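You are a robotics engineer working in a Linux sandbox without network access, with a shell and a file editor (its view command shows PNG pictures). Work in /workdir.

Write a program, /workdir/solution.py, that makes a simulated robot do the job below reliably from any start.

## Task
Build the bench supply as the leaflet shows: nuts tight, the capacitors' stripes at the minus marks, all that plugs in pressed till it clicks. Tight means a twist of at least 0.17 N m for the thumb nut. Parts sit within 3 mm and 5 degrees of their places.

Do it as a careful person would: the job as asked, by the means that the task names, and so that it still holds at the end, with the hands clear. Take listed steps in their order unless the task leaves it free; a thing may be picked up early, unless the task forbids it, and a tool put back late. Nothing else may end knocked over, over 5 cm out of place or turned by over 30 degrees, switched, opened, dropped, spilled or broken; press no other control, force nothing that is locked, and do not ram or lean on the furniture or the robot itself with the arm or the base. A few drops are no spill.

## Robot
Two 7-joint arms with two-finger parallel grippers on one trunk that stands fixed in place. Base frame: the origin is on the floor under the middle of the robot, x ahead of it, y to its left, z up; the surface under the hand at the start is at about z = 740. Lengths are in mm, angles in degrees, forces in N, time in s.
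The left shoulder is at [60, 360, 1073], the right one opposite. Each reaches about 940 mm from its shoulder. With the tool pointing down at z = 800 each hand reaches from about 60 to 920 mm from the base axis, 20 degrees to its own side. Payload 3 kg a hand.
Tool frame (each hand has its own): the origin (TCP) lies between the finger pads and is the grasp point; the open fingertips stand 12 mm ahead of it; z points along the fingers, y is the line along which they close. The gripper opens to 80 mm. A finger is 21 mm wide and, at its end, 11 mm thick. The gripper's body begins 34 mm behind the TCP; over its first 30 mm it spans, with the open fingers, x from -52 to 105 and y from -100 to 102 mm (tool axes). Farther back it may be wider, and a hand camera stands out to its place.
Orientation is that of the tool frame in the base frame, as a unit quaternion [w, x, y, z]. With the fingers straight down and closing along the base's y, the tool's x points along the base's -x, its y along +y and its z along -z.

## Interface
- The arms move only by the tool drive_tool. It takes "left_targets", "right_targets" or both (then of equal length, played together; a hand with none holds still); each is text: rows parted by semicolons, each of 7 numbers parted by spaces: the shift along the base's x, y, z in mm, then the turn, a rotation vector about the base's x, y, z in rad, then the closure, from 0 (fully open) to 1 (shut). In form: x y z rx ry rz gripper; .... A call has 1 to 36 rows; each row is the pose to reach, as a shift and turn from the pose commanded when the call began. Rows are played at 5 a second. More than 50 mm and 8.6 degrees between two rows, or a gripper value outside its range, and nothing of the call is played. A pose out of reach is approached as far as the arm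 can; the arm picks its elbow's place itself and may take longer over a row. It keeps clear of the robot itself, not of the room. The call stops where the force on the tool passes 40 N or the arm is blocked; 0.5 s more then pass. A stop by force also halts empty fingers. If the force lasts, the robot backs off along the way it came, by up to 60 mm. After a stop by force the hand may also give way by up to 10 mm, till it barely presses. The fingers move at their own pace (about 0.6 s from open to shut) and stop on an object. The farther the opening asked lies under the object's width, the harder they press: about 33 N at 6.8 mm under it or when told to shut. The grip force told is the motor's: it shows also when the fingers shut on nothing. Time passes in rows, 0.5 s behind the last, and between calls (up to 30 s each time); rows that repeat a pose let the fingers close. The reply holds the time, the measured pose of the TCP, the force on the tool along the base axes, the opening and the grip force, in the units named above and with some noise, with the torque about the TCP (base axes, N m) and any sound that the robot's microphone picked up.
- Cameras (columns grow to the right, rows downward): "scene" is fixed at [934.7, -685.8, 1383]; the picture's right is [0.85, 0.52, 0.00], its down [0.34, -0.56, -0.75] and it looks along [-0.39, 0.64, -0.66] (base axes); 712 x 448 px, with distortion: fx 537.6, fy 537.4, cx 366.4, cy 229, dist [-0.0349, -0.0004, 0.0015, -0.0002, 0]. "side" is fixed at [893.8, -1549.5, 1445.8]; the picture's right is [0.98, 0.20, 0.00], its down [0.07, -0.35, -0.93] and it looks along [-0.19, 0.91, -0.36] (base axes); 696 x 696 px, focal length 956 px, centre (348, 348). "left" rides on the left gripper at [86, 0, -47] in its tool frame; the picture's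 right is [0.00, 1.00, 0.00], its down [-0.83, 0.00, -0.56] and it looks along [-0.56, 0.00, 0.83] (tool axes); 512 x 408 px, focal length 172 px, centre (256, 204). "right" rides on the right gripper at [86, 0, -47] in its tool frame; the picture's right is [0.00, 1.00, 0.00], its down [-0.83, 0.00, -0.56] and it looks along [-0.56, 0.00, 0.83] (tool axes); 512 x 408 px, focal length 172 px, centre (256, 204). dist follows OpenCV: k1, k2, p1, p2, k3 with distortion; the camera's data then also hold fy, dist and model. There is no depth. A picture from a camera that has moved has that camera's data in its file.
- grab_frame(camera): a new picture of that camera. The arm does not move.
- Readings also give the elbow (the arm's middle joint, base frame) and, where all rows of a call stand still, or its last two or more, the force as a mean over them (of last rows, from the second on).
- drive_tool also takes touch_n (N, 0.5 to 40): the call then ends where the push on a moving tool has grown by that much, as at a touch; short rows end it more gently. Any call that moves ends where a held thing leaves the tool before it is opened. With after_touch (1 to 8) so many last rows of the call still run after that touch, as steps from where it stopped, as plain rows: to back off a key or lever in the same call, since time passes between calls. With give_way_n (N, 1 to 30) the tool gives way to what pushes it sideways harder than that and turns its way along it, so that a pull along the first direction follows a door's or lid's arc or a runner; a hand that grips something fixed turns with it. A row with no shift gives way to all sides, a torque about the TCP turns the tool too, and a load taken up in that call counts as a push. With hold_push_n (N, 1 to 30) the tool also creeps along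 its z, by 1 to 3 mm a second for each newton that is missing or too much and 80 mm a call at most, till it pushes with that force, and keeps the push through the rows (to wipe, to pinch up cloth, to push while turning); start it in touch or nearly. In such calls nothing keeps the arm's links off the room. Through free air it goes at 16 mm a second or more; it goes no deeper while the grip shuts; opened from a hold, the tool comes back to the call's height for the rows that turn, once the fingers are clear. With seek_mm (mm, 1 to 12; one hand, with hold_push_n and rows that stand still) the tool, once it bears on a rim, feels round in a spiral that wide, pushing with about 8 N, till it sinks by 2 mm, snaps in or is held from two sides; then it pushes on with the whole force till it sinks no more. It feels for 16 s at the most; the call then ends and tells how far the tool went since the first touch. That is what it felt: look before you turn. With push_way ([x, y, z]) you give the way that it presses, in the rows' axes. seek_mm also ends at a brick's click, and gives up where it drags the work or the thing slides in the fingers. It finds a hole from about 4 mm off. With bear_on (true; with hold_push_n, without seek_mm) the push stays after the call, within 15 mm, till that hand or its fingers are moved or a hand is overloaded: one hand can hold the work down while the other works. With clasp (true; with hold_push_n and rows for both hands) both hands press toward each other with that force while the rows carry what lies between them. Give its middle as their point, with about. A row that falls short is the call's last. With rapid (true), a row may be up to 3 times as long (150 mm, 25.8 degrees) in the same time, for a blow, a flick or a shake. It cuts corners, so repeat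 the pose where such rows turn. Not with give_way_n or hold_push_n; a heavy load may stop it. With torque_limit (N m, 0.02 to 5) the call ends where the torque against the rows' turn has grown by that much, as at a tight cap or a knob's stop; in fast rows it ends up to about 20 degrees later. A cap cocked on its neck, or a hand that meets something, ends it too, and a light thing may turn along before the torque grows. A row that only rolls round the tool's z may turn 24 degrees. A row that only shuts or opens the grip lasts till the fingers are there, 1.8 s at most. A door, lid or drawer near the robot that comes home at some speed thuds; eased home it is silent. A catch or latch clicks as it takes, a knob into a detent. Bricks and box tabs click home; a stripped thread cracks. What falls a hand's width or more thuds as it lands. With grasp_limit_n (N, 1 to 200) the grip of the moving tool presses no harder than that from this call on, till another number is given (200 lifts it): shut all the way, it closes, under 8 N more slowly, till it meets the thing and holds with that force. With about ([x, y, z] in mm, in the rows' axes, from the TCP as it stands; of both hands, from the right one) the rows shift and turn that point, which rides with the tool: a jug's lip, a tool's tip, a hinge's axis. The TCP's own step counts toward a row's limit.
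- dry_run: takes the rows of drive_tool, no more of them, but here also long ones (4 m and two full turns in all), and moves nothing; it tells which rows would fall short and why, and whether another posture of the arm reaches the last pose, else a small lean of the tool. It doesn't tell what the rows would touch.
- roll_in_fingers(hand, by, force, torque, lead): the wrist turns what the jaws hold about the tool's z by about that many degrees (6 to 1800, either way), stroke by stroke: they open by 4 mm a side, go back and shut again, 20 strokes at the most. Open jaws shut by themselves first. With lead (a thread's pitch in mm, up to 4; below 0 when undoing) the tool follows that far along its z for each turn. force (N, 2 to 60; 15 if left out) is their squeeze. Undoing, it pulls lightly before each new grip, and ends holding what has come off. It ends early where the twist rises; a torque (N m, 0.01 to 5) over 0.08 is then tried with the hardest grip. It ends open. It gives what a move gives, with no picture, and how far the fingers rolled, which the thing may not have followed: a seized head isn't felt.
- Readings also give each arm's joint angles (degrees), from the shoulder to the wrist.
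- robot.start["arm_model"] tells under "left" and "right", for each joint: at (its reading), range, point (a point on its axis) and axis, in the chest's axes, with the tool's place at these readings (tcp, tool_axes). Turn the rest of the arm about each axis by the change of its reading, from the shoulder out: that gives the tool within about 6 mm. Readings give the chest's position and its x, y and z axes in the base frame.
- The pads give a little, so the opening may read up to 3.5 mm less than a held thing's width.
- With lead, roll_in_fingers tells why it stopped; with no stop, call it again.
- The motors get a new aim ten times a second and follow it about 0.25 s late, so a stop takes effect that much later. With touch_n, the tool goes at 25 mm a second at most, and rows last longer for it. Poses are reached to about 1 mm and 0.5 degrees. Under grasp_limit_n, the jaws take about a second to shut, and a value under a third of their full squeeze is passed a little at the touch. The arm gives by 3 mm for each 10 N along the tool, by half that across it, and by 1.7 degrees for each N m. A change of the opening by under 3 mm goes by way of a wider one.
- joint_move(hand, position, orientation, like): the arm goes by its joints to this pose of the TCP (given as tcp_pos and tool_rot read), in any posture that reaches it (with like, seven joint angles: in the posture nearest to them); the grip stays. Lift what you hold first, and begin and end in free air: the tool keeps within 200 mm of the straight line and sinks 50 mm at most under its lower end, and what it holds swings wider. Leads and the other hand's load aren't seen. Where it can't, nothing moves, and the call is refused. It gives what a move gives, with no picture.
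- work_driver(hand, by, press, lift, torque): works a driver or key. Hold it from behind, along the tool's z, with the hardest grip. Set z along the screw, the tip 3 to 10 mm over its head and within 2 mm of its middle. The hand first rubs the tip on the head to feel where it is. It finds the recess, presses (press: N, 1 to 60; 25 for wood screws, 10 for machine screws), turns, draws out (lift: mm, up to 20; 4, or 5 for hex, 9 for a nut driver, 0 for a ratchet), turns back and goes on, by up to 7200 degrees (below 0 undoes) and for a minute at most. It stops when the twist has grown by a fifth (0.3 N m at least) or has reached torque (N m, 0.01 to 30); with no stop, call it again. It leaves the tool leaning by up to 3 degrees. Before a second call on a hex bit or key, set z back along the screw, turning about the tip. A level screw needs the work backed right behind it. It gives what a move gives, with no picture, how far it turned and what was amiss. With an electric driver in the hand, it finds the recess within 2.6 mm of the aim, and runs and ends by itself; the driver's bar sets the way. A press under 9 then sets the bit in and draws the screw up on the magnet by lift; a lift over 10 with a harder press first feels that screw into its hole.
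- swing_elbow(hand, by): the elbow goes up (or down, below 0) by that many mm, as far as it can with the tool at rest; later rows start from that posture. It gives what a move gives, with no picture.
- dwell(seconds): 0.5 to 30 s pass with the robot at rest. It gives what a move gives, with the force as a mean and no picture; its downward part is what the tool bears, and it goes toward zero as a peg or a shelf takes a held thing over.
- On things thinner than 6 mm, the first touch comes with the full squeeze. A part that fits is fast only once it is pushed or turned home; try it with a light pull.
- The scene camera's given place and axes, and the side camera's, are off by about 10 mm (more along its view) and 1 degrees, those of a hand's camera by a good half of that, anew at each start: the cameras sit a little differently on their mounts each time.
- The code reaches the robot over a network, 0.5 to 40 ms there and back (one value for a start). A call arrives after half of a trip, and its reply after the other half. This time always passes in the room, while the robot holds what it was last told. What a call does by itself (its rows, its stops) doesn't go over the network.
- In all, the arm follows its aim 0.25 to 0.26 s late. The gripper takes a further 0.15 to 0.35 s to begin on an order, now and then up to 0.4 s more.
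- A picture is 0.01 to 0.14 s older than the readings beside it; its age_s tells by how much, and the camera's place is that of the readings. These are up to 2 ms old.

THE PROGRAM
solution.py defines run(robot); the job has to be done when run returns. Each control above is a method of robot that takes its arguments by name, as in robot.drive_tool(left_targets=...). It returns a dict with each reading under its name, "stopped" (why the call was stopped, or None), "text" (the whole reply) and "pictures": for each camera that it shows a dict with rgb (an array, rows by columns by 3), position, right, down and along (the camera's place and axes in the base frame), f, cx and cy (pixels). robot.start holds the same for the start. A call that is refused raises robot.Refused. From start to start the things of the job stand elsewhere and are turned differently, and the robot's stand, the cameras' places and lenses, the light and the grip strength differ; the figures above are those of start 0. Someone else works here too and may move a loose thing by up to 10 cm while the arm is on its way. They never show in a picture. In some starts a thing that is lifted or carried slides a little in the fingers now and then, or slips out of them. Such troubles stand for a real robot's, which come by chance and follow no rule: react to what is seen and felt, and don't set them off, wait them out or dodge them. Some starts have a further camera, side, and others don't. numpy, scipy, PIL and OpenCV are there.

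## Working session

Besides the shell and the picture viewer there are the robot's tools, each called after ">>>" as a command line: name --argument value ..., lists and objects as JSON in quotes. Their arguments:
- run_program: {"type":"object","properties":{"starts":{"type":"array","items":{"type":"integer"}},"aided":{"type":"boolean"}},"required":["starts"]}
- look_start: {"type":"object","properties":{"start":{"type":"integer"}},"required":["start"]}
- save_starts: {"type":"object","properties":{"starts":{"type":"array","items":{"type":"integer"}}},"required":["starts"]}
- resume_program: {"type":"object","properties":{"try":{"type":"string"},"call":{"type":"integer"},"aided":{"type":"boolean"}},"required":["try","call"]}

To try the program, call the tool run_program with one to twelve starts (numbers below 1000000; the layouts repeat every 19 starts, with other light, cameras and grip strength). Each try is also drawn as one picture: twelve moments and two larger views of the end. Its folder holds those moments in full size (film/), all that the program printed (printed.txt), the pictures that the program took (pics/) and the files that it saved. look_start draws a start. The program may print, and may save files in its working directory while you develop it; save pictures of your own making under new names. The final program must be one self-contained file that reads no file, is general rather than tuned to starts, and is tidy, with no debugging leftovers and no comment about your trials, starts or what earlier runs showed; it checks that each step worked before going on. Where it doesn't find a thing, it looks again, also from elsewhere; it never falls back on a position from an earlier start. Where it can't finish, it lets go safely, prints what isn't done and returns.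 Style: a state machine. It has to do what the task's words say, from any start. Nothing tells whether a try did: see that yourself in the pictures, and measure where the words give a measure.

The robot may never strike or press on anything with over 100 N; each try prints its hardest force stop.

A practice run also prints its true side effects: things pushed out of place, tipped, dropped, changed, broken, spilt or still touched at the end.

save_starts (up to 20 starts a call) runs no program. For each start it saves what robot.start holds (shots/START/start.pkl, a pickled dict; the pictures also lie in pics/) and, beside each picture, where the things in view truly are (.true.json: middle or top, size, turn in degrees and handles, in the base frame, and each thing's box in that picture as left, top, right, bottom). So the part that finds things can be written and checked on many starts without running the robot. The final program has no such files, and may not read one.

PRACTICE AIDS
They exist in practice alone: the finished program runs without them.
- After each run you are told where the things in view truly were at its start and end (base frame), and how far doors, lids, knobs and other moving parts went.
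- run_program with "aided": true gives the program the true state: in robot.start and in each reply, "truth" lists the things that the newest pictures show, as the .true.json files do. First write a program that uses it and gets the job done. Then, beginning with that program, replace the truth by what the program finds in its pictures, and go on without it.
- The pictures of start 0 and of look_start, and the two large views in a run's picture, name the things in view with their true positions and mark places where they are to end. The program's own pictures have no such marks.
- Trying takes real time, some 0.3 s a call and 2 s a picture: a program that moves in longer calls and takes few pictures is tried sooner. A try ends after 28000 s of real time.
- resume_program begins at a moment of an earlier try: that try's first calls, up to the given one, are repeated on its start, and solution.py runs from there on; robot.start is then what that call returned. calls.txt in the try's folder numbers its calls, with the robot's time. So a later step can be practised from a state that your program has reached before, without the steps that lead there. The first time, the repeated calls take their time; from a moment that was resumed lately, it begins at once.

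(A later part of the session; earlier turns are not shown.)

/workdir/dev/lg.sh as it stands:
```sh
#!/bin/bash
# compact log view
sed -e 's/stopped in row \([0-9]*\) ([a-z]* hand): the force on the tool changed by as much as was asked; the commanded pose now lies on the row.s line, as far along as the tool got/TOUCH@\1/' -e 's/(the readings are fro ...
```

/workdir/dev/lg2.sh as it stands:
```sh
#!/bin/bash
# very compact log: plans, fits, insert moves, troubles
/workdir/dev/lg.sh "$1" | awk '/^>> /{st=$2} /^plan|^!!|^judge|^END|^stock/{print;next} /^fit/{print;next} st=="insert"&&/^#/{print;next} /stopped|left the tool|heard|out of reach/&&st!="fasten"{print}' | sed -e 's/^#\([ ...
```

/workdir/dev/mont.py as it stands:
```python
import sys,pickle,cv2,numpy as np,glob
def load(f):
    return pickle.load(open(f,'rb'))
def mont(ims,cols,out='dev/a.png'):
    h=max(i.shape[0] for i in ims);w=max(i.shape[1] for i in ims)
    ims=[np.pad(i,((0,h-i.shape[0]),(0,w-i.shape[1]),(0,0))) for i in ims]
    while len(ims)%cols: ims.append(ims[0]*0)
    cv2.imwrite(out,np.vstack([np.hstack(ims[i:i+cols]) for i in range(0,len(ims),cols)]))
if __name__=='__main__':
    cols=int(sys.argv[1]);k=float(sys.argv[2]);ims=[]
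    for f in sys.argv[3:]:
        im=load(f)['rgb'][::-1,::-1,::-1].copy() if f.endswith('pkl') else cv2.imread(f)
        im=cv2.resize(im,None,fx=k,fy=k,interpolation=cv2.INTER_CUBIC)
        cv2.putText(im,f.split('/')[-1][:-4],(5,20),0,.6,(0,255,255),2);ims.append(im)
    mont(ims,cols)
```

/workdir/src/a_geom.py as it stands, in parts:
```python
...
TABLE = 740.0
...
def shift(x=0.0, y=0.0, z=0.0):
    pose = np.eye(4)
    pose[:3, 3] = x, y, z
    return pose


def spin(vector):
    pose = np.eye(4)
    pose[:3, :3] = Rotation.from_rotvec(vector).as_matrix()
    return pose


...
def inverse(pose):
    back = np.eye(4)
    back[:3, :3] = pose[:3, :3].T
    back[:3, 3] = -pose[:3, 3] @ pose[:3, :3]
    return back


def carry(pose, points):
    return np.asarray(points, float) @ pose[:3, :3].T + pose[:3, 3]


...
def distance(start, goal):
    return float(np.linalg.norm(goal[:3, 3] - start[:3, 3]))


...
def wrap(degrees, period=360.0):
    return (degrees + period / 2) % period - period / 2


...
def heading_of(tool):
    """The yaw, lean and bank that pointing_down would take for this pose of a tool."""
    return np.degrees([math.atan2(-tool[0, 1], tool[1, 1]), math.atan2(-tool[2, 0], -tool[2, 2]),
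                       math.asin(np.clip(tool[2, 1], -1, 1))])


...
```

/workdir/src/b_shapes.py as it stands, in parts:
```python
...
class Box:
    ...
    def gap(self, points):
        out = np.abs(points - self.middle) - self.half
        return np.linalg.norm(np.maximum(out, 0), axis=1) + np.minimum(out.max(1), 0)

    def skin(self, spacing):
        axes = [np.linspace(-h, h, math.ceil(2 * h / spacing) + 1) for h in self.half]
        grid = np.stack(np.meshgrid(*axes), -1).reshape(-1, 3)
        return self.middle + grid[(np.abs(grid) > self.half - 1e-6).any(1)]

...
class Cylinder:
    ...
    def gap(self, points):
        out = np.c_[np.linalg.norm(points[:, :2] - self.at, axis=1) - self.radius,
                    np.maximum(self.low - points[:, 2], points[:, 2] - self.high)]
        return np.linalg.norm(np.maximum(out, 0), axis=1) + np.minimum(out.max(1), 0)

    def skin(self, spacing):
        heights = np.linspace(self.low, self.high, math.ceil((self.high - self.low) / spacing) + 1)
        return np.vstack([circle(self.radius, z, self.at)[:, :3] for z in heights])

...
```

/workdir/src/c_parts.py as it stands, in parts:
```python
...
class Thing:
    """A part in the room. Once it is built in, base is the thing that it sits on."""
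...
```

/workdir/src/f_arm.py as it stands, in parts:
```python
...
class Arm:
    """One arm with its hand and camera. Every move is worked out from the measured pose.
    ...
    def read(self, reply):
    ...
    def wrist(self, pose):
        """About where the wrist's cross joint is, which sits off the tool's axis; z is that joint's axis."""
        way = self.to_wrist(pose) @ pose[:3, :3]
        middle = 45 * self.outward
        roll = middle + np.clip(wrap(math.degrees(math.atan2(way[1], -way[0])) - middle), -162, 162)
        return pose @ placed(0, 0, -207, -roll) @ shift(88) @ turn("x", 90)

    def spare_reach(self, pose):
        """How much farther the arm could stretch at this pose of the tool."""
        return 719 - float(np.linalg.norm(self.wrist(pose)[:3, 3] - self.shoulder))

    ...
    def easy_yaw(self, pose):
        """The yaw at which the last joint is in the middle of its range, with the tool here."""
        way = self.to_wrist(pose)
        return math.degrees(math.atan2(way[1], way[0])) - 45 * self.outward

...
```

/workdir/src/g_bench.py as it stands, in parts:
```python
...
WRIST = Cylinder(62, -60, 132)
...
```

```bash
cd /workdir; dev/lg2.sh runs/026_start20/log.txt 220 | head -50
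```

```text
stock [(chassis, [587.6 -52.2 0.0 | yaw -41.4 tilt 0.0]), (board, [577.1 187.7 12.0 | yaw -45.1 tilt 0.0]), (panel, [732.8 29.5 0.0 | yaw 39.8 tilt 0.0]), (transformer, [364.6 108.2 0.0 | yaw -41.4 tilt 0.0]), (clamp dis
plan spacer STACK left score 0.99 ease 1.00/1.00 w 14 skew 0 z 15 lean 0->0 bank 0 yaw -91->-91 open 26/26 cost 0.00 [538.4 110.4 0.0 | yaw -41.4 tilt 0.0] cpu 1
judge pick spacer [-0.5 0.3 0. ] 0.0 0.82
slid spacer [0. -0. 0.5] [0. 0. 0.] 0.76
slid spacer [-0. -0. 0.5] [0. 0. 0.] 0.47
slid spacer [0.1 0. 0.1] [0. 0. 0.] 0.48
hold spacer [-1.2 -0. 0.3] [0. 0.7 -0. ] 0.88
base chassis [1.5 0.4 0. ] [0. 0. 0.1] 0.44
#48 {t4} F[0.1, 0.2, 0.3] op 12.1 err [1.5 -1.6 40.4] [0.2 -0.4 -0.1]
#49 {t4} F[-0.1, 0.2, 0.1] op 12.1 err [0. -0.2 36.8] [-0.1 0. -0.1]
#50 {t4} F[0.8, 0.1, 0.5] op 12.1 err [-1.2 0.1 34.9] [-0.1 0. 0.4]
#51 {t4} F[0.7, 0.3, -0.3] op 12.1 TOUCH@7 err [-0.7 0.5 30.5] [-0.1 0. 0.4]
#52 {t8} F[0.9, 0.7, 0.8] op 12.1 TOUCH@5 err [-1.2 0.4 30.5] [-0.1 0. 0.4]
#53 {t13} F[-0.4, 0.8, 1.2] op 12.1 TOUCH@6 err [-0.1 -0.3 30.4] [-0.1 -0.4 0.2]
#54 {t19} F[0.3, 0.6, 1.3] op 12.1 /  the force on the tool passed its limit at 40 N err [0.5 -0.4 30.3] [0.2 -0.5 0.2]
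#55 {t15} F[0.6, 0.1, -0.7] op 12.1 err [1. 0.4 37.6] [-0. -0.1 0.4]
#56 {t15} F[0.7, 0.9, 0.1] op 12.1 err [0.1 -0.3 34.7] [0.3 0.3 -0.1]
#57 {t4} F[-0.4, 0.3, 0.4] op 12.1 / TOUCH@5 err [-0.9 -1. 30.5] [0.3 0.3 -0.3]
#58 {t8} F[-0.5, 0.9, 1.9] op 12.1 / TOUCH@4 err [-0.5 -0.8 30.5] [0.3 0.3 -0.1]
#59 {p10, seek_mm: 4} F[-0.3, -0.5, 0.7] op 12.1  [-0.4, 6.8, -30.5] / /  it sank and bears again, or is held from two sides err [-5.2 4. -0.3] [-0.2 0.1 -0.8]
judge check spacer [1.4 -2.9 0. ] 0.0 0.24
!! TROUBLE check Trouble(the spacer is not seen in its place)
judge anyhow spacer [w022, w023, w024, w025] [473. -8. 740.] 90 [471.8 -2.3 22.3 | yaw 36.9 tilt 180.0] [472. -2. 755.] 0.79 cpu 7
judge located spacer [471.8 -2.3 8.3 | yaw -12.9 tilt 0.0]
plan spacer STACK left score 0.96 ease 1.00/1.00 w 14 skew 0 z 15 lean 0->0 bank 0 yaw -93->-101 open 26/26 cost 0.00 [471.8 -2.3 8.3 | yaw -12.9 tilt 0.0] cpu 0
slid spacer [-0. -0.1 0.7] [0. 0. 0.] 0.65
slid spacer [-0. -0. -0.5] [0. 0. 0.] 0.41
slid spacer [0. 0. -1.1] [0. 0. 0.] 0.45
hold spacer [-1.5 -0. 0.4] [0. 1.1 0. ] 0.94
base chassis [-1. -0.2 0. ] [0. 0. -0.1] 0.34
!! TROUBLE carry Trouble(the chassis was not where it had been)
plan spacer STACK left score 0.96 ease 1.00/1.00 w 14 skew 0 z 15 lean 0->0 bank 0 yaw -93->-101 open 26/26 cost 0.00 [472.4 -10.0 60.8 | yaw -20.9 tilt 1.0] cpu 0
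slid spacer [-0. -0. 0.1] [0. 0. 0.] 0.94
slid spacer [-0.1 -0. -1.2] [0. 0. 0.] 0.35
slid spacer [-0. -0. 0.2] [0. 0. 0.] 0.56
hold spacer [-0.5 0. 0.2] [-0. -0.2 -0. ] 0.94
base chassis [0.2 -0.4 0. ] [0. 0. -0.1] 0.83
#87 {t4} F[-0.6, -1.2, -0.2] op 11.9 err [-0.6 0.6 41.6] [0.1 -0.1 -0.1]
#88 {t4} F[-0.3, -0.4, 0.1] op 11.9 err [0.6 -0.4 37.3] [-0.2 0.3 -0.1]
#89 {t4} F[-0.4, -0.1, 0.2] op 11.9 err [0.2 0.1 33.9] [-0.3 -0.4 0.4]
#90 {t4} F[0.2, -1.2, 1.8] op 11.9 / TOUCH@5 err [-0.6 -0. 31. ] [-0.3 -0.4 0.2]
#91 {t8} F[-0.9, -1.1, 0.9] op 11.9 / TOUCH@26 err [0.6 -0.8 -0.6] [-0.1 -0.3 0.2]
judge check spacer [-0.2 1.2 0. ] 0.0 0.93
plan spacer STACK left score 0.97 ease 1.00/1.00 w 14 skew 0 z 15 lean 0->0 bank 0 yaw -141->-141 open 26/26 cost 0.00 [482.7 188.4 0.0 | yaw -41.4 tilt 0.0] cpu 0
judge pick spacer [-0.7 0.2 0. ] 0.0 0.86
slid spacer [-0.1 -0. 0.6] [0. 0. 0.] 0.61
slid spacer [-0. -0. 0.5] [0. 0. 0.] 0.16
slid spacer [0. 0. -0.9] [0. 0. 0.] 0.36
hold spacer [-0.7 -0. -0.2] [-0. -0.7 -0. ] 0.72
base chassis [-0.6 0.4 0. ] [0. 0. -0.] 0.86
```

```bash
cd /workdir && grep -n -B12 -A8 'TROUBLE' runs/026_start22/log.txt | cut -c1-420; ls runs/026_start22 | grep -v -e '^w' -e '^st_'; ls runs/026_start22/film
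```

```text
829-plan blue knob CLIP right score 0.07 ease 0.51/1.00 w 20 skew 0 z 24 lean -38->-38 bank 0 yaw 199->78 open 32/32 cost 0.33 [897.1 -108.5 0.0 | yaw -41.5 tilt 0.0] cpu 4
830->> pick blue knob
831-   #450 t=856 drive r n=22 last=[248.3, 42.7, -45.5]  -> 896.0 -108.3 68.7 F[-0.2, -0.5, -0.2] M[0.02, -0.01, -0.02] op 32.2 g 0 
832-   look w061_right
833-judge pick blue knob [-0.6  0.1  0. ] 0.0 0.54
834-   #452 t=858 drive r n=8 last=[0.7, 0.2, -40.8] {'touch_n': 5} -> 897.0 -107.6 27.9 F[0.2, 0.6, -0.6] M[-0.01, 0.01, 0.03] op 32.2 g 0 
835-   #453 t=859 drive r n=3 last=[-0.3, -0.5, -4.0] {'touch_n': 5} -> 897.0 -106.4 27.2 F[-0.5, -0.8, 0.8] M[-0.01, 0.01, -0.02] op 32.2 g 0 the right forearm leant on something, up to 9 N
836-   #454 t=861 drive r n=2 last=[0.0, 0.0, 0.0] {'grasp_limit_n': 200} -> 897.2 -107.3 26.2 F[1.1, -0.4, 0.2] M[0.02, 0.01, -0.01] op 19.3 g 28 the right forearm leant on something, up to 9 N
837-   #455 t=862 drive r n=3 last=[0.0, 0.0, 8.0] {'touch_n': 15} -> 896.9 -107.5 31.5 F[-0.4, 0.1, -0.3] M[0.0, -0.03, -0.03] op 19.3 g 28 the right forearm leant on something, up to 8 N
838-      err [156.  234.3 -49.7] [ 0.000e+00 -1.000e-01  1.201e+02]
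839->> carry blue knob
840-   #456 t=863 drive r n=21 last=[-273.3, -71.4, 80.7]  -> 880.7 -108.9 43.8 F[0.3, -0.5, -0.1] M[0.0, 0.04, 0.0] op 19.3 g 28 the right forearm leant on something, up to 17 N / heard: pop / stops so far: 1 / stopped in row 5 (right hand): the arm was blocked; the commanded pose is now the measured one
841:!! TROUBLE carry Trouble('the arm was stopped on its way')
842->> recover blue knob
843-   #457 t=865 drive r n=5 last=[0.0, 0.0, 8.0] {'touch_n': 15} -> 880.9 -108.7 50.8 F[-0.2, -0.7, 0.1] M[0.0, 0.01, -0.01] op 19.2 g 28 the right forearm leant on something, up to 5 N / stops so far: 1
844-      err [145.  223.1 -30.4] [  0.7   0.3 113.1]
845-plan blue knob CLIP right score 0.07 ease 0.51/1.00 w 20 skew 0 z 24 lean -38->-38 bank 0 yaw 199->78 open 32/32 cost 0.33 [896.7 -108.1 0.0 | yaw -41.5 tilt 0.0] cpu 0
846->> carry blue knob
847-   #458 t=869 drive r n=20 last=[-257.3, -70.2, 61.4]  -> 623.4 -179.5 113.2 F[-0.3, 0.9, -0.4] M[-0.02, 0.0, -0.03] op 19.2 g 28 stops so far: 1
848-   look w062_right
849-fit check_slid blue knob [ 0.1  0.3 -0.5] [0. 0. 0.] 0.84
calls.txt
film
film.png
joints.txt
log.txt
pics
printed.txt
solution.py
00_0s.png
01_25s.png
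02_87s.png
03_115s.png
04_177s.png
05_221s.png
06_309s.png
07_386s.png
08_535s.png
09_660s.png
10_856s.png
11_926s.png
```

View /workdir/runs/026_start20/film.png

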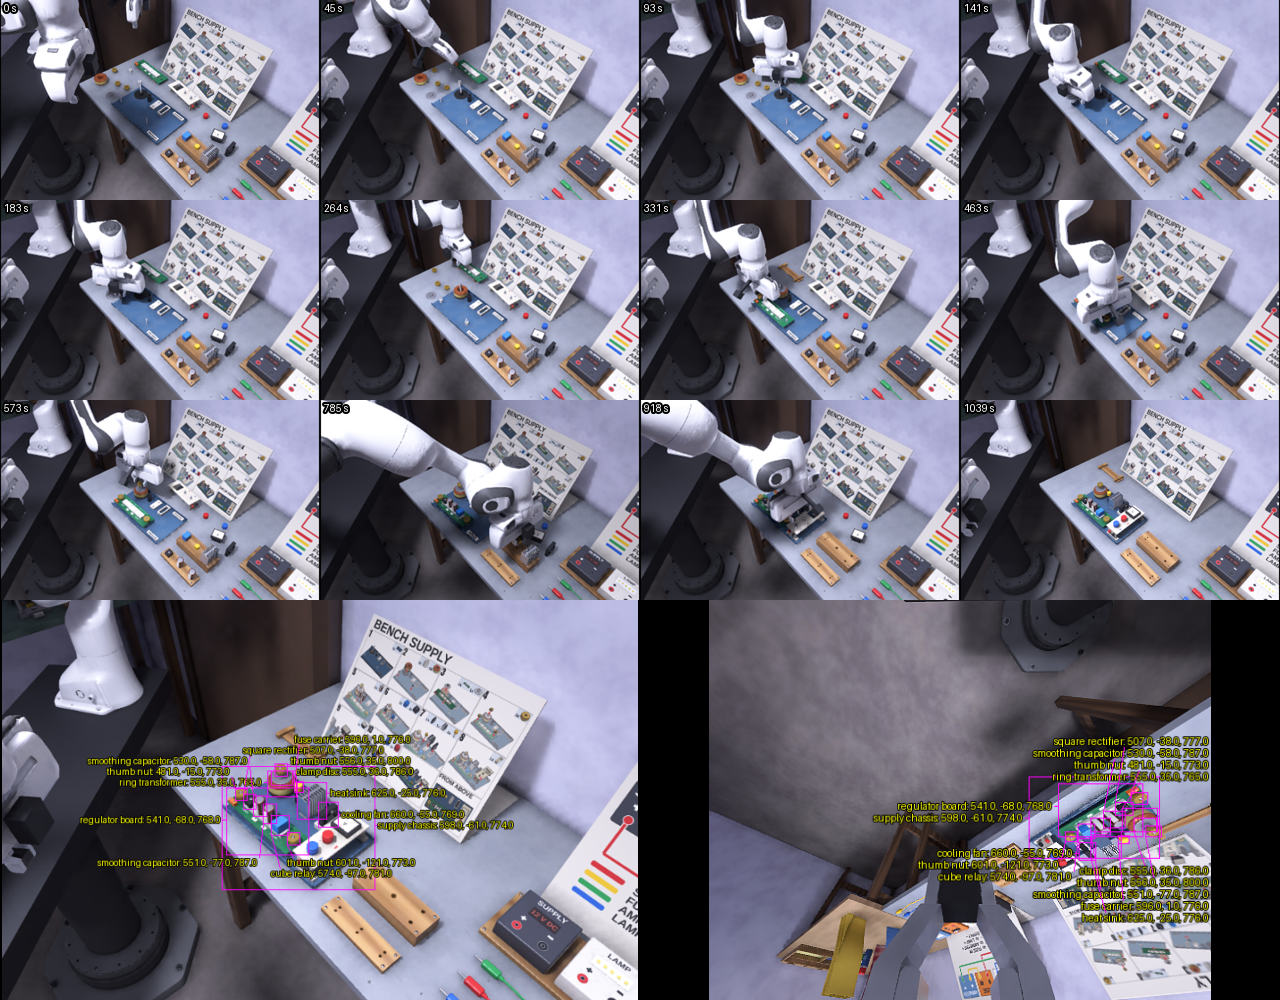

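```bash
cd /workdir && sed -n '848,900p' runs/026_start22/log.txt | cut -c1-260; grep -c leant runs/026*/log.txt; grep -h 'plan' runs/026*/log.txt | awk '{for(i=1;i<=NF;i++) if($i=="score"&&$(i+1)<0.45) print}' | cut -c1-170
```

```text
   look w062_right
fit check_slid blue knob [ 0.1  0.3 -0.5] [0. 0. 0.] 0.84
fit check_slid blue knob [0.  0.2 2. ] [0. 0. 0.] 0.78
fit check_slid blue knob [-0.2 -0.1  2.4] [0. 0. 0.] 0.77
fit check_hold blue knob [-1.  -0.2  1.1] [0.  4.1 0.6] 0.94
fit check_base chassis [-0.3  0.6  0. ] [0.  0.  0.2] 0.86
fit check_base panel [ 0.7 -1.2  0. ] [ 0.   0.  -0.1] 0.98
>> insert blue knob
   #460 t=871 drive r n=5 last=[0.3, 0.2, -13.0] {'touch_n': 4} -> 623.7 -178.7 98.8 F[-0.1, 0.1, 0.3] M[-0.03, -0.01, 0.01] op 19.2 g 28 stops so far: 1
      err [-0.5  0.4 17.6] [-0.1 -0.2  0.1]
   #461 t=872 drive r n=3 last=[0.0, -0.6, -2.6] {'touch_n': 4} -> 624.5 -179.2 97.3 F[0.5, -0.2, 0.1] M[-0.01, -0.02, -0.02] op 19.2 g 28 stops so far: 1
      err [ 0.6  0.7 16.1] [ 0.2  0.2 -0.1]
   #462 t=873 drive r n=3 last=[-0.8, -0.1, -3.6] {'touch_n': 4} -> 623.5 -179.5 94.1 F[0.1, 0.3, -0.5] M[0.01, -0.02, -0.02] op 19.2 g 28 stops so far: 1
      err [-0.2 -0.3 12.9] [-0.3 -0.1  0.1]
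   #463 t=875 drive r n=7 last=[0.2, 0.2, -9.4] {'touch_n': 4} -> 623.8 -179.7 84.1 F[-0.5, -0.5, 0.4] M[0.01, -0.01, 0.01] op 19.2 g 28 stops so far: 1
      err [ 0.2 -0.2  2.9] [-0.3 -0.1  0.1]
>> release blue knob
   #464 t=876 drive r n=2 last=[0.0, 0.0, 0.0]  -> 623.7 -179.7 84.1 F[-0.7, 0.1, -0.6] M[0.0, 0.0, 0.02] op 32.1 g 0 stops so far: 1
   #465 t=878 drive r n=5 last=[-0.0, 0.0, 10.0]  -> 623.8 -179.6 94.4 F[0.3, -0.5, 0.0] M[0.0, 0.03, 0.02] op 32.1 g 0 stops so far: 1
   #466 t=879 drive r n=3 last=[-0.1, 0.0, 30.0]  -> 623.1 -179.8 124.9 F[0.8, -0.1, 0.9] M[-0.05, -0.04, 0.0] op 32.1 g 0 stops so far: 1
>> press blue knob
   #467 t=882 drive r n=10 last=[0.8, 1.1, -21.3]  -> 624.8 -178.5 102.3 F[0.0, -0.2, -0.6] M[0.02, -0.03, 0.04] op 0.0 g 22 stops so far: 1
   #468 t=883 drive r n=5 last=[-0.9, -0.2, -12.7] {'touch_n': 4} -> 623.4 -177.9 90.1 F[-0.4, 0.1, 0.8] M[-0.02, 0.04, 0.02] op 0.0 g 22 stops so far: 1
   #469 t=886 drive r n=9 last=[0.0, 0.0, -10.5] {'touch_n': 4} -> 623.6 -178.2 83.5 F[-0.6, 0.0, 0.9] M[0.0, -0.01, -0.02] op 0.0 g 22 heard: snap / stops so far: 1 / stopped in row 9 (right hand): the force on the tool changed by as much as was asked; the co
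   #470 t=887 drive r n=7 last=[0.0, 0.0, -6.4] {'touch_n': 9} -> 623.1 -177.9 83.1 F[-0.4, 0.1, 1.1] M[0.02, 0.02, 0.0] op 0.0 g 21 stops so far: 1 / stopped in row 6 (right hand): the force on the tool changed by as much as was asked; the commanded pose now 
   #471 t=889 drive r n=8 last=[0.0, 0.0, -9.0] {'touch_n': 15} -> 623.3 -177.9 83.1 F[0.7, 0.2, 0.8] M[0.02, -0.03, -0.02] op 0.0 g 21 stops so far: 1 / stopped in row 7 (right hand): the force on the tool changed by as much as was asked; the commanded pose n
   #472 t=891 drive r n=6 last=[0.0, 0.0, 30.0]  -> 623.3 -177.5 113.0 F[0.1, 0.4, 0.5] M[-0.02, 0.01, 0.03] op 0.0 g 22 stops so far: 1
   #473 t=893 drive r n=5 last=[25.1, 26.6, -9.4]  -> 648.7 -151.8 103.1 F[0.8, -0.2, -0.2] M[0.02, -0.03, 0.03] op 0.0 g 22 stops so far: 1
   #474 t=894 drive r n=5 last=[-0.3, 0.9, -13.5] {'touch_n': 4} -> 647.1 -150.7 89.3 F[1.0, -0.4, -0.2] M[0.02, 0.0, 0.0] op 0.0 g 21 stops so far: 1
   #475 t=896 drive r n=9 last=[0.0, 0.0, -9.7] {'touch_n': 4} -> 648.3 -150.7 83.2 F[0.7, 0.1, 0.1] M[-0.03, 0.01, -0.03] op 0.0 g 21 stops so far: 1 / stopped in row 8 (right hand): the force on the tool changed by as much as was asked; the commanded pose no
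   #476 t=898 drive r n=7 last=[0.0, 0.0, -6.1] {'touch_n': 9} -> 648.2 -150.9 83.3 F[-0.6, 0.1, -0.5] M[0.0, 0.0, 0.01] op 0.0 g 21 stops so far: 1 / stopped in row 6 (right hand): the force on the tool changed by as much as was asked; the commanded pose now 
   #477 t=900 drive r n=9 last=[0.0, 0.0, -9.2] {'touch_n': 15} -> 647.7 -150.5 83.1 F[-0.9, 1.0, 1.0] M[0.0, 0.0, 0.0] op 0.0 g 22 stops so far: 1 / stopped in row 8 (right hand): the force on the tool changed by as much as was asked; the commanded pose now l
   #478 t=902 drive r n=6 last=[0.0, 0.0, 30.0]  -> 648.2 -150.9 112.2 F[1.0, 0.6, -0.4] M[0.0, 0.02, 0.04] op 0.0 g 22 stops so far: 1
   #479 t=903 drive r n=5 last=[30.4, 34.3, -15.9]  -> 677.8 -116.0 97.3 F[-0.1, 0.5, 0.4] M[0.0, -0.05, -0.03] op 0.0 g 22 stops so far: 1
   #480 t=905 drive r n=6 last=[0.8, -0.6, -15.0] {'touch_n': 4} -> 678.7 -117.5 81.4 F[0.0, -0.3, 0.7] M[-0.03, 0.0, 0.03] op 0.0 g 21 stops so far: 1
   #481 t=907 drive r n=9 last=[0.0, 0.0, -9.1] {'touch_n': 4} -> 678.8 -117.0 76.3 F[-0.3, 0.6, -0.1] M[-0.01, 0.01, -0.02] op 0.0 g 22 stops so far: 1 / stopped in row 9 (right hand): the force on the tool changed by as much as was asked; the commanded pose 
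   #482 t=909 drive r n=7 last=[0.0, 0.0, -6.5] {'touch_n': 9} -> 679.6 -116.7 76.3 F[-0.2, 0.2, 0.4] M[0.01, 0.0, 0.0] op 0.0 g 21 stops so far: 1 / stopped in row 5 (right hand): the force on the tool changed by as much as was asked; the commanded pose now l
   #483 t=911 drive r n=9 last=[0.0, 0.0, -9.5] {'touch_n': 15} -> 679.5 -117.2 76.3 F[-0.8, -1.1, 1.1] M[-0.05, -0.02, -0.04] op 0.0 g 21 stops so far: 1 / stopped in row 8 (right hand): the force on the tool changed by as much as was asked; the commanded pos
   #484 t=912 drive r n=6 last=[0.0, 0.0, 30.0]  -> 679.0 -117.2 106.4 F[1.1, -0.5, 0.4] M[-0.01, 0.01, -0.01] op 0.0 g 21 stops so far: 1
   #485 t=916 drive r n=13 last=[-22.5, -65.3, -22.6]  -> 656.0 -182.4 83.5 F[-0.1, 1.2, 0.3] M[0.05, 0.01, 0.0] op 0.0 g 22 stops so far: 1
   #486 t=917 drive r n=5 last=[0.5, -0.1, -13.7] {'touch_n': 4} -> 657.0 -182.5 69.9 F[0.4, 0.7, -0.6] M[-0.02, -0.02, 0.0] op 0.0 g 22 stops so far: 1
   #487 t=919 drive r n=9 last=[0.0, 0.0, -10.1] {'touch_n': 4} -> 657.2 -182.2 64.0 F[0.2, 0.6, 0.0] M[-0.01, 0.0, 0.01] op 0.0 g 21 heard: snap / stops so far: 1 / stopped in row 6 (right hand): the force on the tool changed by as much as was asked; the comm
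   #488 t=921 drive r n=6 last=[0.0, 0.0, 30.0]  -> 656.8 -182.3 93.4 F[1.1, -0.3, 0.4] M[-0.01, -0.01, 0.02] op 0.0 g 22 stops so far: 1
>> check blue knob
>> choose 
>> finish 
   #489 t=926 drive r n=23 last=[-306.8, -217.7, 216.6]  -> 350.6 -401.5 311.6 F[0.1, 0.2, 0.4] M[-0.02, -0.01, 0.01] op 0.0 g 21 stops so far: 1
END 0 []
runs/026_start20/log.txt:0
runs/026_start22/log.txt:5
runs/026_start23/log.txt:0
runs/026_start24/log.txt:0
runs/026_start25/log.txt:0
runs/026_start27/log.txt:0
runs/026_start28/log.txt:0
runs/026_start30/log.txt:0
plan transformer STACK left score 0.03 ease 1.00/0.14 w 58 skew 0 z 32 lean 0->0 bank 0 yaw -201->-201 open 70/70 cost 0.00 [364.6 108.2 0.0 | yaw -41.4 tilt 0.0] cpu 1
plan fan REST right score -0.03 ease 0.78/1.00 w 12 skew -24 z 43 lean -38->-38 bank 0 yaw 207->60 open 41/24 cost 0.33 [901.0 -216.1 0.0 | yaw -39.0 tilt 0.0] cpu 2
plan blue knob CLIP right score 0.17 ease 0.52/1.00 w 20 skew 0 z 19 lean -38->-38 bank 0 yaw 209->69 open 32/32 cost 0.23 [893.6 -106.9 0.0 | yaw -41.4 tilt 0.0] cpu 4
plan transformer STACK left score 0.03 ease 1.00/0.14 w 58 skew 0 z 32 lean 0->0 bank 0 yaw -221->-222 open 70/70 cost 0.00 [363.9 108.9 0.0 | yaw -41.5 tilt 0.0] cpu 1
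plan blue knob CLIP right score 0.07 ease 0.51/1.00 w 20 skew 0 z 24 lean -38->-38 bank 0 yaw 199->78 open 32/32 cost 0.33 [897.1 -108.5 0.0 | yaw -41.5 tilt 0.0] cpu 4
plan blue knob CLIP right score 0.07 ease 0.51/1.00 w 20 skew 0 z 24 lean -38->-38 bank 0 yaw 199->78 open 32/32 cost 0.33 [896.7 -108.1 0.0 | yaw -41.5 tilt 0.0] cpu 0
plan transformer STACK left score 0.03 ease 1.00/0.14 w 58 skew 0 z 32 lean 0->0 bank 0 yaw -225->-225 open 70/70 cost 0.00 [369.1 85.9 0.0 | yaw -55.0 tilt 0.0] cpu 1
plan transformer STACK left score 0.03 ease 1.00/0.14 w 58 skew 0 z 32 lean 0->0 bank 0 yaw -26->-26 open 70/70 cost 0.00 [357.0 89.4 0.0 | yaw -55.9 tilt 0.0] cpu 1
plan fan REST right score 0.38 ease 1.00/1.00 w 41 skew 0 z 40 lean -38->-38 bank 0 yaw 157->180 open 53/53 cost 0.23 [896.5 -212.2 0.0 | yaw -23.1 tilt 0.0] cpu 2
plan transformer STACK left score 0.03 ease 1.00/0.14 w 58 skew 0 z 32 lean 0->0 bank 0 yaw -46->-46 open 70/70 cost 0.00 [361.4 82.7 0.0 | yaw -45.7 tilt 0.0] cpu 1
plan transformer STACK left score 0.03 ease 1.00/0.14 w 58 skew 0 z 32 lean 0->0 bank 0 yaw -210->-210 open 70/70 cost 0.00 [367.5 101.7 0.0 | yaw -50.0 tilt 0.0] cpu 1
plan fan REST right score -0.56 ease 0.37/1.00 w 12 skew -24 z 43 lean -45->-45 bank 0 yaw 216->120 open 41/24 cost 0.37 [930.7 -197.9 0.0 | yaw -29.7 tilt 0.0] cpu 1
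plan transformer STACK left score 0.03 ease 1.00/0.14 w 58 skew 0 z 32 lean 0->0 bank 0 yaw -130->-90 open 70/70 cost 0.00 [356.4 88.6 0.0 | yaw -50.2 tilt 0.0] cpu 1
plan transformer STACK left score 0.03 ease 1.00/0.14 w 58 skew 0 z 32 lean 0->0 bank 0 yaw -231->-211 open 70/70 cost 0.00 [388.5 92.8 0.0 | yaw -50.8 tilt 0.0] cpu 1
plan fan REST right score 0.03 ease 0.87/1.00 w 12 skew -24 z 43 lean -45->-45 bank 0 yaw 202->120 open 41/24 cost 0.37 [920.3 -166.9 0.0 | yaw -44.3 tilt 0.0] cpu 2
```

```bash
cd /workdir && for s in 20 22 23 24 25 27 28 30; do grep -o "^stock \[('chassis', '[^']*'" runs/026_start$s/log.txt; grep -h 'check_base chassis' runs/026_start$s/log.txt | awk '{printf "%s ",$NF}'; echo; done; grep -h 'judge check' runs/026*/log.txt | awk '{print $3,$NF}' | sort | awk '{a[$1]=a[$1]" "$2}END{for(k in a)print k,a[k]}'; grep -h 'judge pick' runs/026*/log.txt | awk '{print $3,$NF}' | sort | awk '{a[$1]=a[$1]" "$2}END{for(k in a)print k,a[k]}'
```

```text
stock [('chassis', '[587.6 -52.2 0.0 | yaw -41.4 tilt 0.0]'
0.44 0.34 0.83 0.86 0.92 0.82 0.94 0.80 0.88 0.86 0.89 0.89 0.86 0.87 0.86 0.81 0.89 0.82 0.68 0.87 0.94 
stock [('chassis', '[579.3 -75.9 0.0 | yaw -41.5 tilt 0.0]'
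0.80 0.85 0.91 0.89 0.91 0.79 0.91 0.86 0.90 0.94 0.94 0.87 0.87 0.84 0.89 0.81 0.91 0.79 0.86 
stock [('chassis', '[605.7 -75.8 0.0 | yaw -55.0 tilt 0.0]'
0.82 0.86 0.83 0.90 0.90 0.72 0.90 0.76 0.81 0.89 0.88 0.82 0.87 0.64 0.70 0.90 0.85 0.80 0.91 
stock [('chassis', '[612.3 -65.6 0.0 | yaw -55.9 tilt 0.0]'
0.81 0.82 0.85 0.80 0.90 0.90 0.90 0.88 0.87 0.78 0.75 0.75 0.80 0.72 0.75 0.84 0.80 0.80 0.84 
stock [('chassis', '[609.7 -56.2 0.0 | yaw -45.7 tilt 0.0]'
0.82 0.88 0.78 0.86 0.90 0.78 0.94 0.83 0.86 0.91 0.91 0.87 0.89 0.75 0.96 0.86 0.92 0.75 0.91 
stock [('chassis', '[590.7 -60.9 0.0 | yaw -50.0 tilt 0.0]'
0.71 0.74 0.81 0.75 0.77 0.72 0.81 0.68 0.67 0.73 0.67 0.65 0.64 0.40 0.70 0.86 0.82 0.67 0.76 
stock [('chassis', '[580.3 -72.3 0.0 | yaw -50.2 tilt 0.0]'
0.83 0.85 0.81 0.79 0.91 0.85 0.87 0.85 0.79 0.74 0.64 0.59 0.74 0.54 0.52 0.75 0.80 0.71 0.74 
stock [('chassis', '[600.4 -72.7 0.0 | yaw -50.8 tilt 0.0]'
0.74 0.79 0.86 0.85 0.79 0.87 0.85 0.84 0.92 0.90 0.95 0.88 0.90 0.91 0.92 0.89 0.93 0.83 0.79 
spacer  0.24 0.45 0.54 0.64 0.65 0.68 0.70 0.76 0.78 0.79 0.80 0.84 0.86 0.86 0.89 0.90 0.93
fan  0.48 0.58 0.66 0.74 0.74 0.83 0.85 0.92
board  0.73 0.73 0.74 0.80 0.80 0.81 0.84 0.86
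transformer  0.62 0.66 0.66 0.67 0.72 0.73 0.76 0.78
clamp  0.54 0.74 0.82 0.84 0.85 0.88 0.90 0.93
spacer  0.70 0.71 0.78 0.80 0.82 0.82 0.82 0.82 0.84 0.84 0.86 0.88 0.89 0.90 0.91 0.95
heat  0.74 0.74 0.81 0.84 0.85 0.86 0.88 0.88
fan  0.45 0.65 0.69 0.69 0.71 0.75 0.75 0.87 0.89 0.89 0.90 0.93 0.97
relay  0.59 0.71 0.72 0.72 0.78 0.80 0.85 0.87
capacitor  0.68 0.69 0.72 0.75 0.76 0.76 0.78 0.79 0.80 0.81 0.82 0.82 0.84 0.85 0.89 0.90
board  0.80 0.80 0.84 0.84 0.86 0.87 0.89 0.92
red  0.62 0.69 0.69 0.75 0.78 0.85 0.89 0.92
transformer  0.61 0.62 0.70 0.75 0.76 0.77 0.77 0.78
rectifier  0.64 0.67 0.68 0.76 0.79 0.87 0.88 0.92
panel  0.58 0.63 0.64 0.74 0.76 0.77 0.83 0.84
meter  0.79 0.79 0.83 0.84 0.86 0.88 0.93 0.95
thumb  0.06 0.68 0.69 0.71 0.72 0.76 0.76 0.78 0.78 0.80 0.80 0.81 0.82 0.83 0.87 0.88 0.88 0.88 0.89 0.91 0.92 0.93 0.95 0.96
clamp  0.12 0.16 0.69 0.76 0.82 0.82 0.86 0.88
fuse  0.56 0.66 0.66 0.66 0.70 0.74 0.81 0.86
blue  0.54 0.60 0.63 0.68 0.73 0.82 0.83 0.90
```

View /workdir/runs/026_start22/film/10_856s.png

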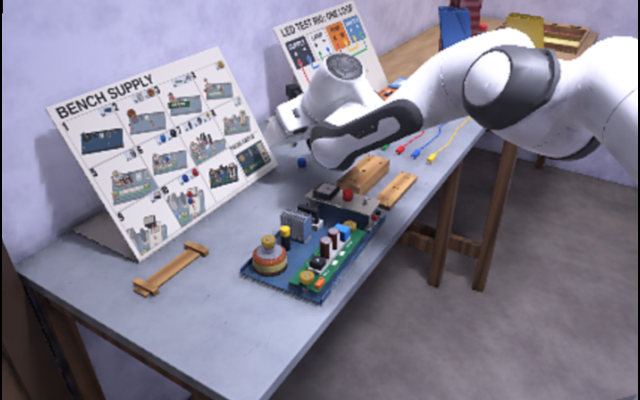

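```bash
cd /workdir && grep -n 'right \[89[67]\.\|right \[880' runs/026_start22/joints.txt; grep -ln 'arm_model' dev/*.py; python3 - <<'E'
import pickle
S=pickle.load(open('shots/0/start.pkl','rb'))
import pprint;pprint.pprint(S['arm_model']['right'],width=200)
E
grep -l leant runs/0*/log.txt | head -30
```

```text
390:right [896.0, -108.3, 808.7] [-0.05, 0.934, 0.151, 0.32] [-0.5, 76.7, 28.9, 53.5, -50.5, 20.1, -157.8] [382.6, -322.1, 1079.5]
391:right [897.0, -107.6, 767.9] [-0.055, 0.934, 0.151, 0.32] [1.5, 84.2, 29.4, 45.4, -49.0, 19.7, -161.1] [379.8, -311.9, 1033.8]
392:right [897.0, -106.4, 767.2] [-0.051, 0.933, 0.153, 0.323] [2.0, 84.4, 28.7, 44.9, -49.3, 19.4, -160.7] [380.6, -309.2, 1032.0]
393:right [897.2, -107.3, 766.2] [-0.052, 0.933, 0.152, 0.322] [1.8, 84.6, 29.0, 44.8, -49.1, 19.5, -161.1] [381.5, -306.4, 1030.6]
394:right [896.9, -107.5, 771.5] [-0.052, 0.933, 0.153, 0.321] [1.5, 83.2, 28.8, 46.5, -49.4, 19.5, -160.4] [377.4, -312.9, 1038.9]
395:right [880.7, -108.9, 783.8] [-0.032, 0.939, 0.094, 0.329] [3.7, 74.4, 18.9, 57.4, -54.1, 15.8, -140.3] [381.8, -312.8, 1084.5]
396:right [880.9, -108.7, 790.8] [-0.033, 0.939, 0.095, 0.329] [3.5, 73.3, 19.1, 58.4, -54.1, 16.0, -140.3] [383.2, -314.3, 1090.1]
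{'at': [8.98, 4.31, 5.03, 110.03, -0.42, 65.67, 14.17],
 'axis': [[0.0, 0.0, 1.0], [-0.1562, 0.9877, 0.0], [0.0742, 0.0117, 0.9972], [-0.2419, 0.9703, 0.0066], [0.8835, 0.2231, -0.4119], [-0.2448, 0.9696, 0.0], [0.0001, 0.0, -1.0]],
 'point': [[60.0, -360.0, 0.0], [60.0, -360.0, 0.0], [83.4, -356.3, 315.1], [163.3, -336.4, 308.9], [535.6, -242.9, 225.9], [535.6, -242.9, 225.9], [620.9, -221.4, 118.9]],
 'range': [[-164.0, 164.0], [-99.0, 99.0], [-164.0, 164.0], [6.0, 174.0], [-164.0, 164.0], [-33.0, 179.0], [-209.0, 119.0]],
 'slides': [False, False, False, False, False, False, False],
 'tcp': [621.0, -221.4, 18.9],
 'tool_axes': [[-1.0, 0.0, -0.0001], [0.0, 1.0, 0.0], [0.0001, 0.0, -1.0]]}
runs/018_start3/log.txt
runs/025_start12/log.txt
runs/026_start22/log.txt
```

```bash
cd /workdir && cat > dev/k5.py <<'E'
exec(open('/workdir/dev/off.py').read())
S=pickle.load(open('/workdir/shots/0/start.pkl','rb'))
class R: start=S
ARMS={s:Arm(R,s,[]) for s in('left','right')}
def fk(side,q):
    M=S['arm_model'][side];T=shift(z=1073);out=[]
    for p,a,at,v in zip(M['point'],M['axis'],M['at'],q):
        T=T@shift(*p)@spin(np.array(a)*math.radians(v-at))@shift(*-np.array(p));out.append((carry(T,p),T[:3,:3]@a))
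    return out
def joints(f):
    for l in open(f):
        side=l.split()[0];p,r,q,e=[eval(x) for x in re.findall(r'\[[^]]*\]',l)]
        T=shift(*p);T[:3,:3]=Rotation.from_quat([*r[1:],r[0]]).as_matrix();yield side,T,q,e
if __name__=='__main__':
  rows=[]
  for f in glob.glob('/workdir/runs/02[456]*/joints.txt'):
    last=None
    for side,T,q,e in joints(f):
        yaw,lean,bank=heading_of(T)
        if abs(lean)<28 or T[2,3]>TABLE+60 or (last is not None and distance(last,T)<30): continue
        last=T;a=ARMS[side];p,ax=fk(side,q)[5];w=a.wrist(T);mz=w[:3,2]
        if ax@mz<0: ax=-ax
        rows.append((side,lean,wrap(yaw-a.easy_yaw(T)),a.spare_reach(T),q[5],q[4],q[6],math.degrees(math.asin(ax[2])),math.degrees(math.asin(mz[2])),(p+132*ax)[2]-carry(w,(0,0,132))[2],p[2]-w[2,3],f.split('/')[-2]))
  rows.sort(key=lambda r:(r[0],r[4]))
  print('side lean dyaw spare j6 j5 j7 | axis elev real, model | dz cheek, dz centre')
  for r in rows[:70]: print(r[0][0],*['%5.0f'%v for v in r[1:-1]],r[-1])
E
OMP_NUM_THREADS=1 python3 dev/k5.py
```

```text
side lean dyaw spare j6 j5 j7 | axis elev real, model | dz cheek, dz centre
r   -31   153   200    -5   -44  -164     8   -12    43    -2 025_start12
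r   -35   149    73     5   -10  -192    -7   -11     8    -1 024_start7
r   -38   132    63    12   -62  -136    26     3    66    16 026_start24
r   -38   134    20    13   -27  -164    10     0    23     2 024_start2
r   -45   146    24    15   -69  -164    12   -13    57    -1 026_start30
r   -35   135    22    16   -18  -171     5    -0    14     1 024_start7
r   -35   135    22    16   -25  -168     7    -0    18     1 024_start7
r   -35   114    45    17   -27  -137    23    16    25     9 024_start7
r   -35   115    47    17   -36  -132    25    15    33    11 024_start7
r   -46   160    18    18   -57  -193   -11   -20    16    -5 024_start7
r   -38   153    44    18   -57  -174     4   -15    39    -5 026_start20
r   -31   136    33    18   -26  -167     7    -0    18     1 025_start7
r   -35   158    26    19   -21  -200   -11   -15     7    -2 024_start7
r   -35   105    44    19   -24  -128    27    21    21     9 024_start7
r   -38   137    14    20   -49  -161    11    -2    33     3 026_start22
r   -38   149    14    20   -45  -180    -0   -13    25    -3 026_start20
r   -35   164    37    20   -24  -204   -14   -15     3    -0 024_start7
r   -38   131     6    20   -35  -159    12     4    23     3 025_start12
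r   -35   164    40    20   -29  -201   -12   -15     4    -3 024_start7
r    31   -18    26    21   -10   -29   -12   -15     4    -2 025_start3
r   -35   157    27    21   -37  -192    -7   -15    15    -4 024_start7
r   -31   139    32    23   -48  -161     9    -3    30     2 026_start24
r   -35   111    20    23   -17  -140    21    17    13     4 024_start7
r   -31   147    35    24   -51  -170     5    -8    29    -1 024_start7
r   -35   160    19    24   -23  -201   -12   -15     5    -2 024_start7
r   -35   111    18    24   -24  -138    23    17    16     5 024_start7
r   -35   160    17    24   -18  -204   -13   -15     3    -1 024_start7
r   -36   158    10    26   -30  -199   -11   -15     6    -3 025_start7
r   -45   168     8    26   -53  -210   -21   -39    10   -27 026_start27
r   -38    97    31    31   -61  -104    37    28    38    21 026_start24
r   -31   152     1    36   -36  -192    -6   -11     9    -2 025_start12
r   -46  -171    20    40    65    85   -46   -43    21    25 024_start7
r   -35    74    19    48   -50   -93    35    32    19    14 025_start12
r   -35  -155    20    49    37    88   -35   -35    10    12 025_start3
r   -35  -158    16    51    50    87   -35   -34    12    14 024_start7
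r   -35    63    14    51   -31   -89    35    34    10     9 024_start7
r   -35    73    13    53   -60   -92    35    33    19    15 025_start8
r   -35  -153    21    54    50    83   -35   -34    15    15 024_start7
r   -35  -154    15    54    51    84   -35   -35    13    14 024_start7
r   -35  -158    18    57    69    84   -35   -34    15    16 024_start7
r   -35  -154    14    57    52    86   -35   -34    12    13 024_start7
r   -35  -154    15    57    58    84   -35   -34    14    14 024_start7
r   -35  -153    12    58    55    84   -35   -35    13    14 024_start7
r   -30   -90   135    62    22    32   -15   -21    18     6 024_start0
r   -45    27    52    65   -14   -64    40    42     3     7 025_start7
r   -30  -110    69    70    44    44   -20   -27    26    13 024_start0
r   -45    13   188    82   -63   -20    14    37   -21    25 026_start30
r   -52    10   170    87   -59   -20    16    41   -24    26 024_start7
r   -45    11   187    88   -67   -18    12    36   -25    25 026_start27
r   -38   -39    56    92   -18     3    -2     4   -13     1 026_start20
```

```bash
cd /workdir && cat > dev/k6.py <<'E'
exec(open('/workdir/dev/k5.py').read().split("if __name__")[0])
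np.set_printoptions(precision=2,suppress=True)
def bench_of(f):
    Sx=pickle.load(open(f,'rb'));return [Thing(KINDS[n],p) for n,p,_ in Sx['things']]
for run,lines in(('026_start22',range(389,396)),):
    J=list(joints(f'/workdir/runs/{run}/joints.txt'));T_=bench_of(sorted(glob.glob(f'/workdir/runs/{run}/st_*.pkl'))[-2])
    for i in lines:
        side,T,q,e=J[i];a=ARMS[side];F=fk(side,q);p,ax=F[5];w=a.wrist(T)
        print(i,'real',p,ax,'fore',F[4][1],'model',w[:3,3],w[:3,2])
        y=ax;z=F[4][1];L=np.eye(4);L[:3,:3]=np.c_[np.cross(y,z),y,z];L[:3,3]=p
        for t in T_:
            P=carry(inverse(L),t.skin());d=np.linalg.norm(P*(1,0,0.6),axis=1)+np.maximum(np.abs(P[:,1])-130,0)
            if d.min()<85: print('    ',t.kind.name,P[d.argmin()],'model gap %.0f'%WRIST.gap(carry(inverse(w),t.skin())).min())
E
OMP_NUM_THREADS=1 python3 dev/k6.py; grep -n leant runs/018_start3/log.txt runs/025_start12/log.txt | cut -c1-250 | head
```

```text
389 real [ 724.59 -200.32  922.06] [-0.58  0.78 -0.23] fore [ 0.74  0.38 -0.55] model [ 708.3  -166.03  918.38] [ 0.28 -0.96 -0.02]
     panel [ 59.03 128.11  96.38] model gap 63
     meter [ 57.71 129.29  74.99] model gap 53
390 real [ 723.17 -196.16  879.87] [-0.54  0.82 -0.19] fore [ 0.75  0.37 -0.55] model [ 709.35 -165.9   877.36] [ 0.28 -0.96 -0.04]
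     chassis [ 55.89 128.62  94.24] model gap 61
     panel [ 35.59 130.2   62.09] model gap 25
     meter [ 32.16 129.01  44.75] model gap 13
     fan [ 41.83 160.96  45.2 ] model gap 53
     red knob [57.81 94.67  5.24] model gap 18
     high rack [58.51 35.67 97.57] model gap 42
391 real [ 722.99 -194.9   878.47] [-0.55  0.81 -0.21] fore [ 0.75  0.37 -0.55] model [ 708.72 -164.56  875.65] [ 0.28 -0.96 -0.03]
     chassis [ 52.82 128.5   92.8 ] model gap 59
     panel [ 32.56 129.61  60.6 ] model gap 23
     meter [ 29.19 128.3   43.25] model gap 10
     fan [ 38.3  160.41  43.61] model gap 50
     red knob [55.52 94.27  3.92] model gap 16
     high rack [57.06 35.62 96.47] model gap 40
392 real [ 723.09 -196.15  877.42] [-0.54  0.82 -0.2 ] fore [ 0.75  0.37 -0.55] model [ 709.07 -165.36  874.95] [ 0.28 -0.96 -0.03]
     chassis [ 52.79 128.84  92.56] model gap 58
     panel [ 32.54 130.15  60.36] model gap 22
     meter [ 29.14 128.87  43.02] model gap 10
     fan [ 40.75 159.97  40.48] model gap 51
     red knob [55.11 94.56  3.69] model gap 16
     high rack [56.08 35.92 96.25] model gap 40
393 real [ 723.1  -195.87  884.09] [-0.55  0.81 -0.21] fore [ 0.75  0.37 -0.55] model [ 709.   -165.58  880.65] [ 0.28 -0.96 -0.03]
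     chassis [ 56.42 130.15  96.97] model gap 64
     panel [ 34.04 128.75  68.94] model gap 28
     meter [ 32.87 130.16  47.38] model gap 16
     fan [ 41.88 162.3   47.93] model gap 55
     red knob [59.37 96.42  7.91] model gap 21
394 real [ 713.54 -200.25  902.86] [-0.64  0.66 -0.4 ] fore [ 0.71  0.32 -0.62] model [ 690.6  -162.37  891.48] [ 0.33 -0.94  0.11]
     chassis [ 36.29 131.07 111.16] model gap 69
     panel [ 28.36 130.03  64.52] model gap 28
     meter [ 20.72 128.71  53.55] model gap 19
     fan [ 21.91 169.07  49.42] model gap 51
     red knob [ 38.52 116.04  30.69] model gap 19
395 real [ 713.55 -199.8   910.27] [-0.64  0.66 -0.4 ] fore [ 0.71  0.32 -0.62] model [ 690.77 -162.27  898.38] [ 0.32 -0.94  0.1 ]
     chassis [ 42.89 130.03 116.82] model gap 76
     panel [ 29.27 129.75  75.73] model gap 34
     meter [ 24.47 128.05  61.9 ] model gap 26
     fan [ 24.62 171.94  56.58] model gap 56
     red knob [ 43.8  118.72  35.07] model gap 26
runs/018_start3/log.txt:189:   #88 t=152 drive r n=8 last=[0.6, -0.2, -42.6] {'touch_n': 5} -> 899.8 -108.5 68.9 F[-0.9, 0.7, -0.2] M[0.01, -0.01, -0.01] op 32.2 g 0 the right forearm leant on something, up to 46 N / heard: pop / hardest press of bas
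runs/018_start3/log.txt:192:   #89 t=153 drive r n=2 last=[0.0, 0.0, 0.0]  -> 900.1 -108.9 68.9 F[-0.1, 0.3, 0.4] M[-0.01, -0.02, 0.0] op 32.2 g 0 the right forearm leant on something, up to 17 N / hardest press of base, trunk or arm so far: 45 N / s
runs/018_start3/log.txt:193:   #90 t=155 drive r n=7 last=[0.0, 0.0, 40.0]  -> 898.7 -110.0 105.1 F[-1.0, 1.4, -0.9] M[0.0, -0.01, 0.02] op 32.2 g 0 the right forearm leant on something, up to 16 N / hardest press of base, trunk or arm so far: 45 N /
runs/018_start3/log.txt:364:   #219 t=357 drive l n=6 last=[0.8, 89.7, -1.4]  -> 556.9 16.3 189.0 F[-0.4, 0.4, 0.3] M[0.02, 0.0, -0.01] op 20.2 g 0 the left forearm leant on something, up to 25 N / hardest press of base, trunk or arm so far: 45 N / s
runs/018_start3/log.txt:365:   #220 t=358 drive l n=19 last=[-206.9, 383.7, 121.0]  -> 554.8 17.2 189.2 F[-0.6, -0.1, 0.6] M[0.02, 0.02, -0.03] op 20.2 g 0 the left forearm leant on something, up to 27 N / hardest press of base, trunk or arm so far: 
runs/018_start3/log.txt:366:   #221 t=361 drive r n=15 last=[-209.9, -400.2, 30.9]  -> 350.2 -399.8 310.9 F[-1.0, 0.8, 0.1] M[-0.01, -0.03, -0.02] op 20.4 g 0 the left forearm leant on something, up to 23 N / hardest press of base, trunk or arm so fa
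runs/025_start12/log.txt:201:   #92 t=177 drive r n=8 last=[-1.4, 0.3, -41.2] {'touch_n': 5} -> 910.9 -125.5 30.0 F[0.2, -0.6, 0.6] M[0.03, -0.03, 0.0] op 32.1 g 0 the right forearm leant on something, up to 7 N
runs/025_start12/log.txt:202:   #93 t=178 drive r n=5 last=[1.9, -0.2, -6.1] {'touch_n': 5} -> 913.9 -126.2 25.7 F[0.0, 0.4, -0.1] M[0.04, -0.01, -0.02] op 32.1 g 0 the right forearm leant on something, up to 11 N
runs/025_start12/log.txt:203:   #94 t=179 drive r n=2 last=[0.0, 0.0, 0.0] {'grasp_limit_n': 200} -> 913.9 -126.5 25.4 F[0.1, -1.6, 5.4] M[-0.06, -0.01, 0.04] op 19.7 g 34 the right forearm leant on something, up to 12 N
```

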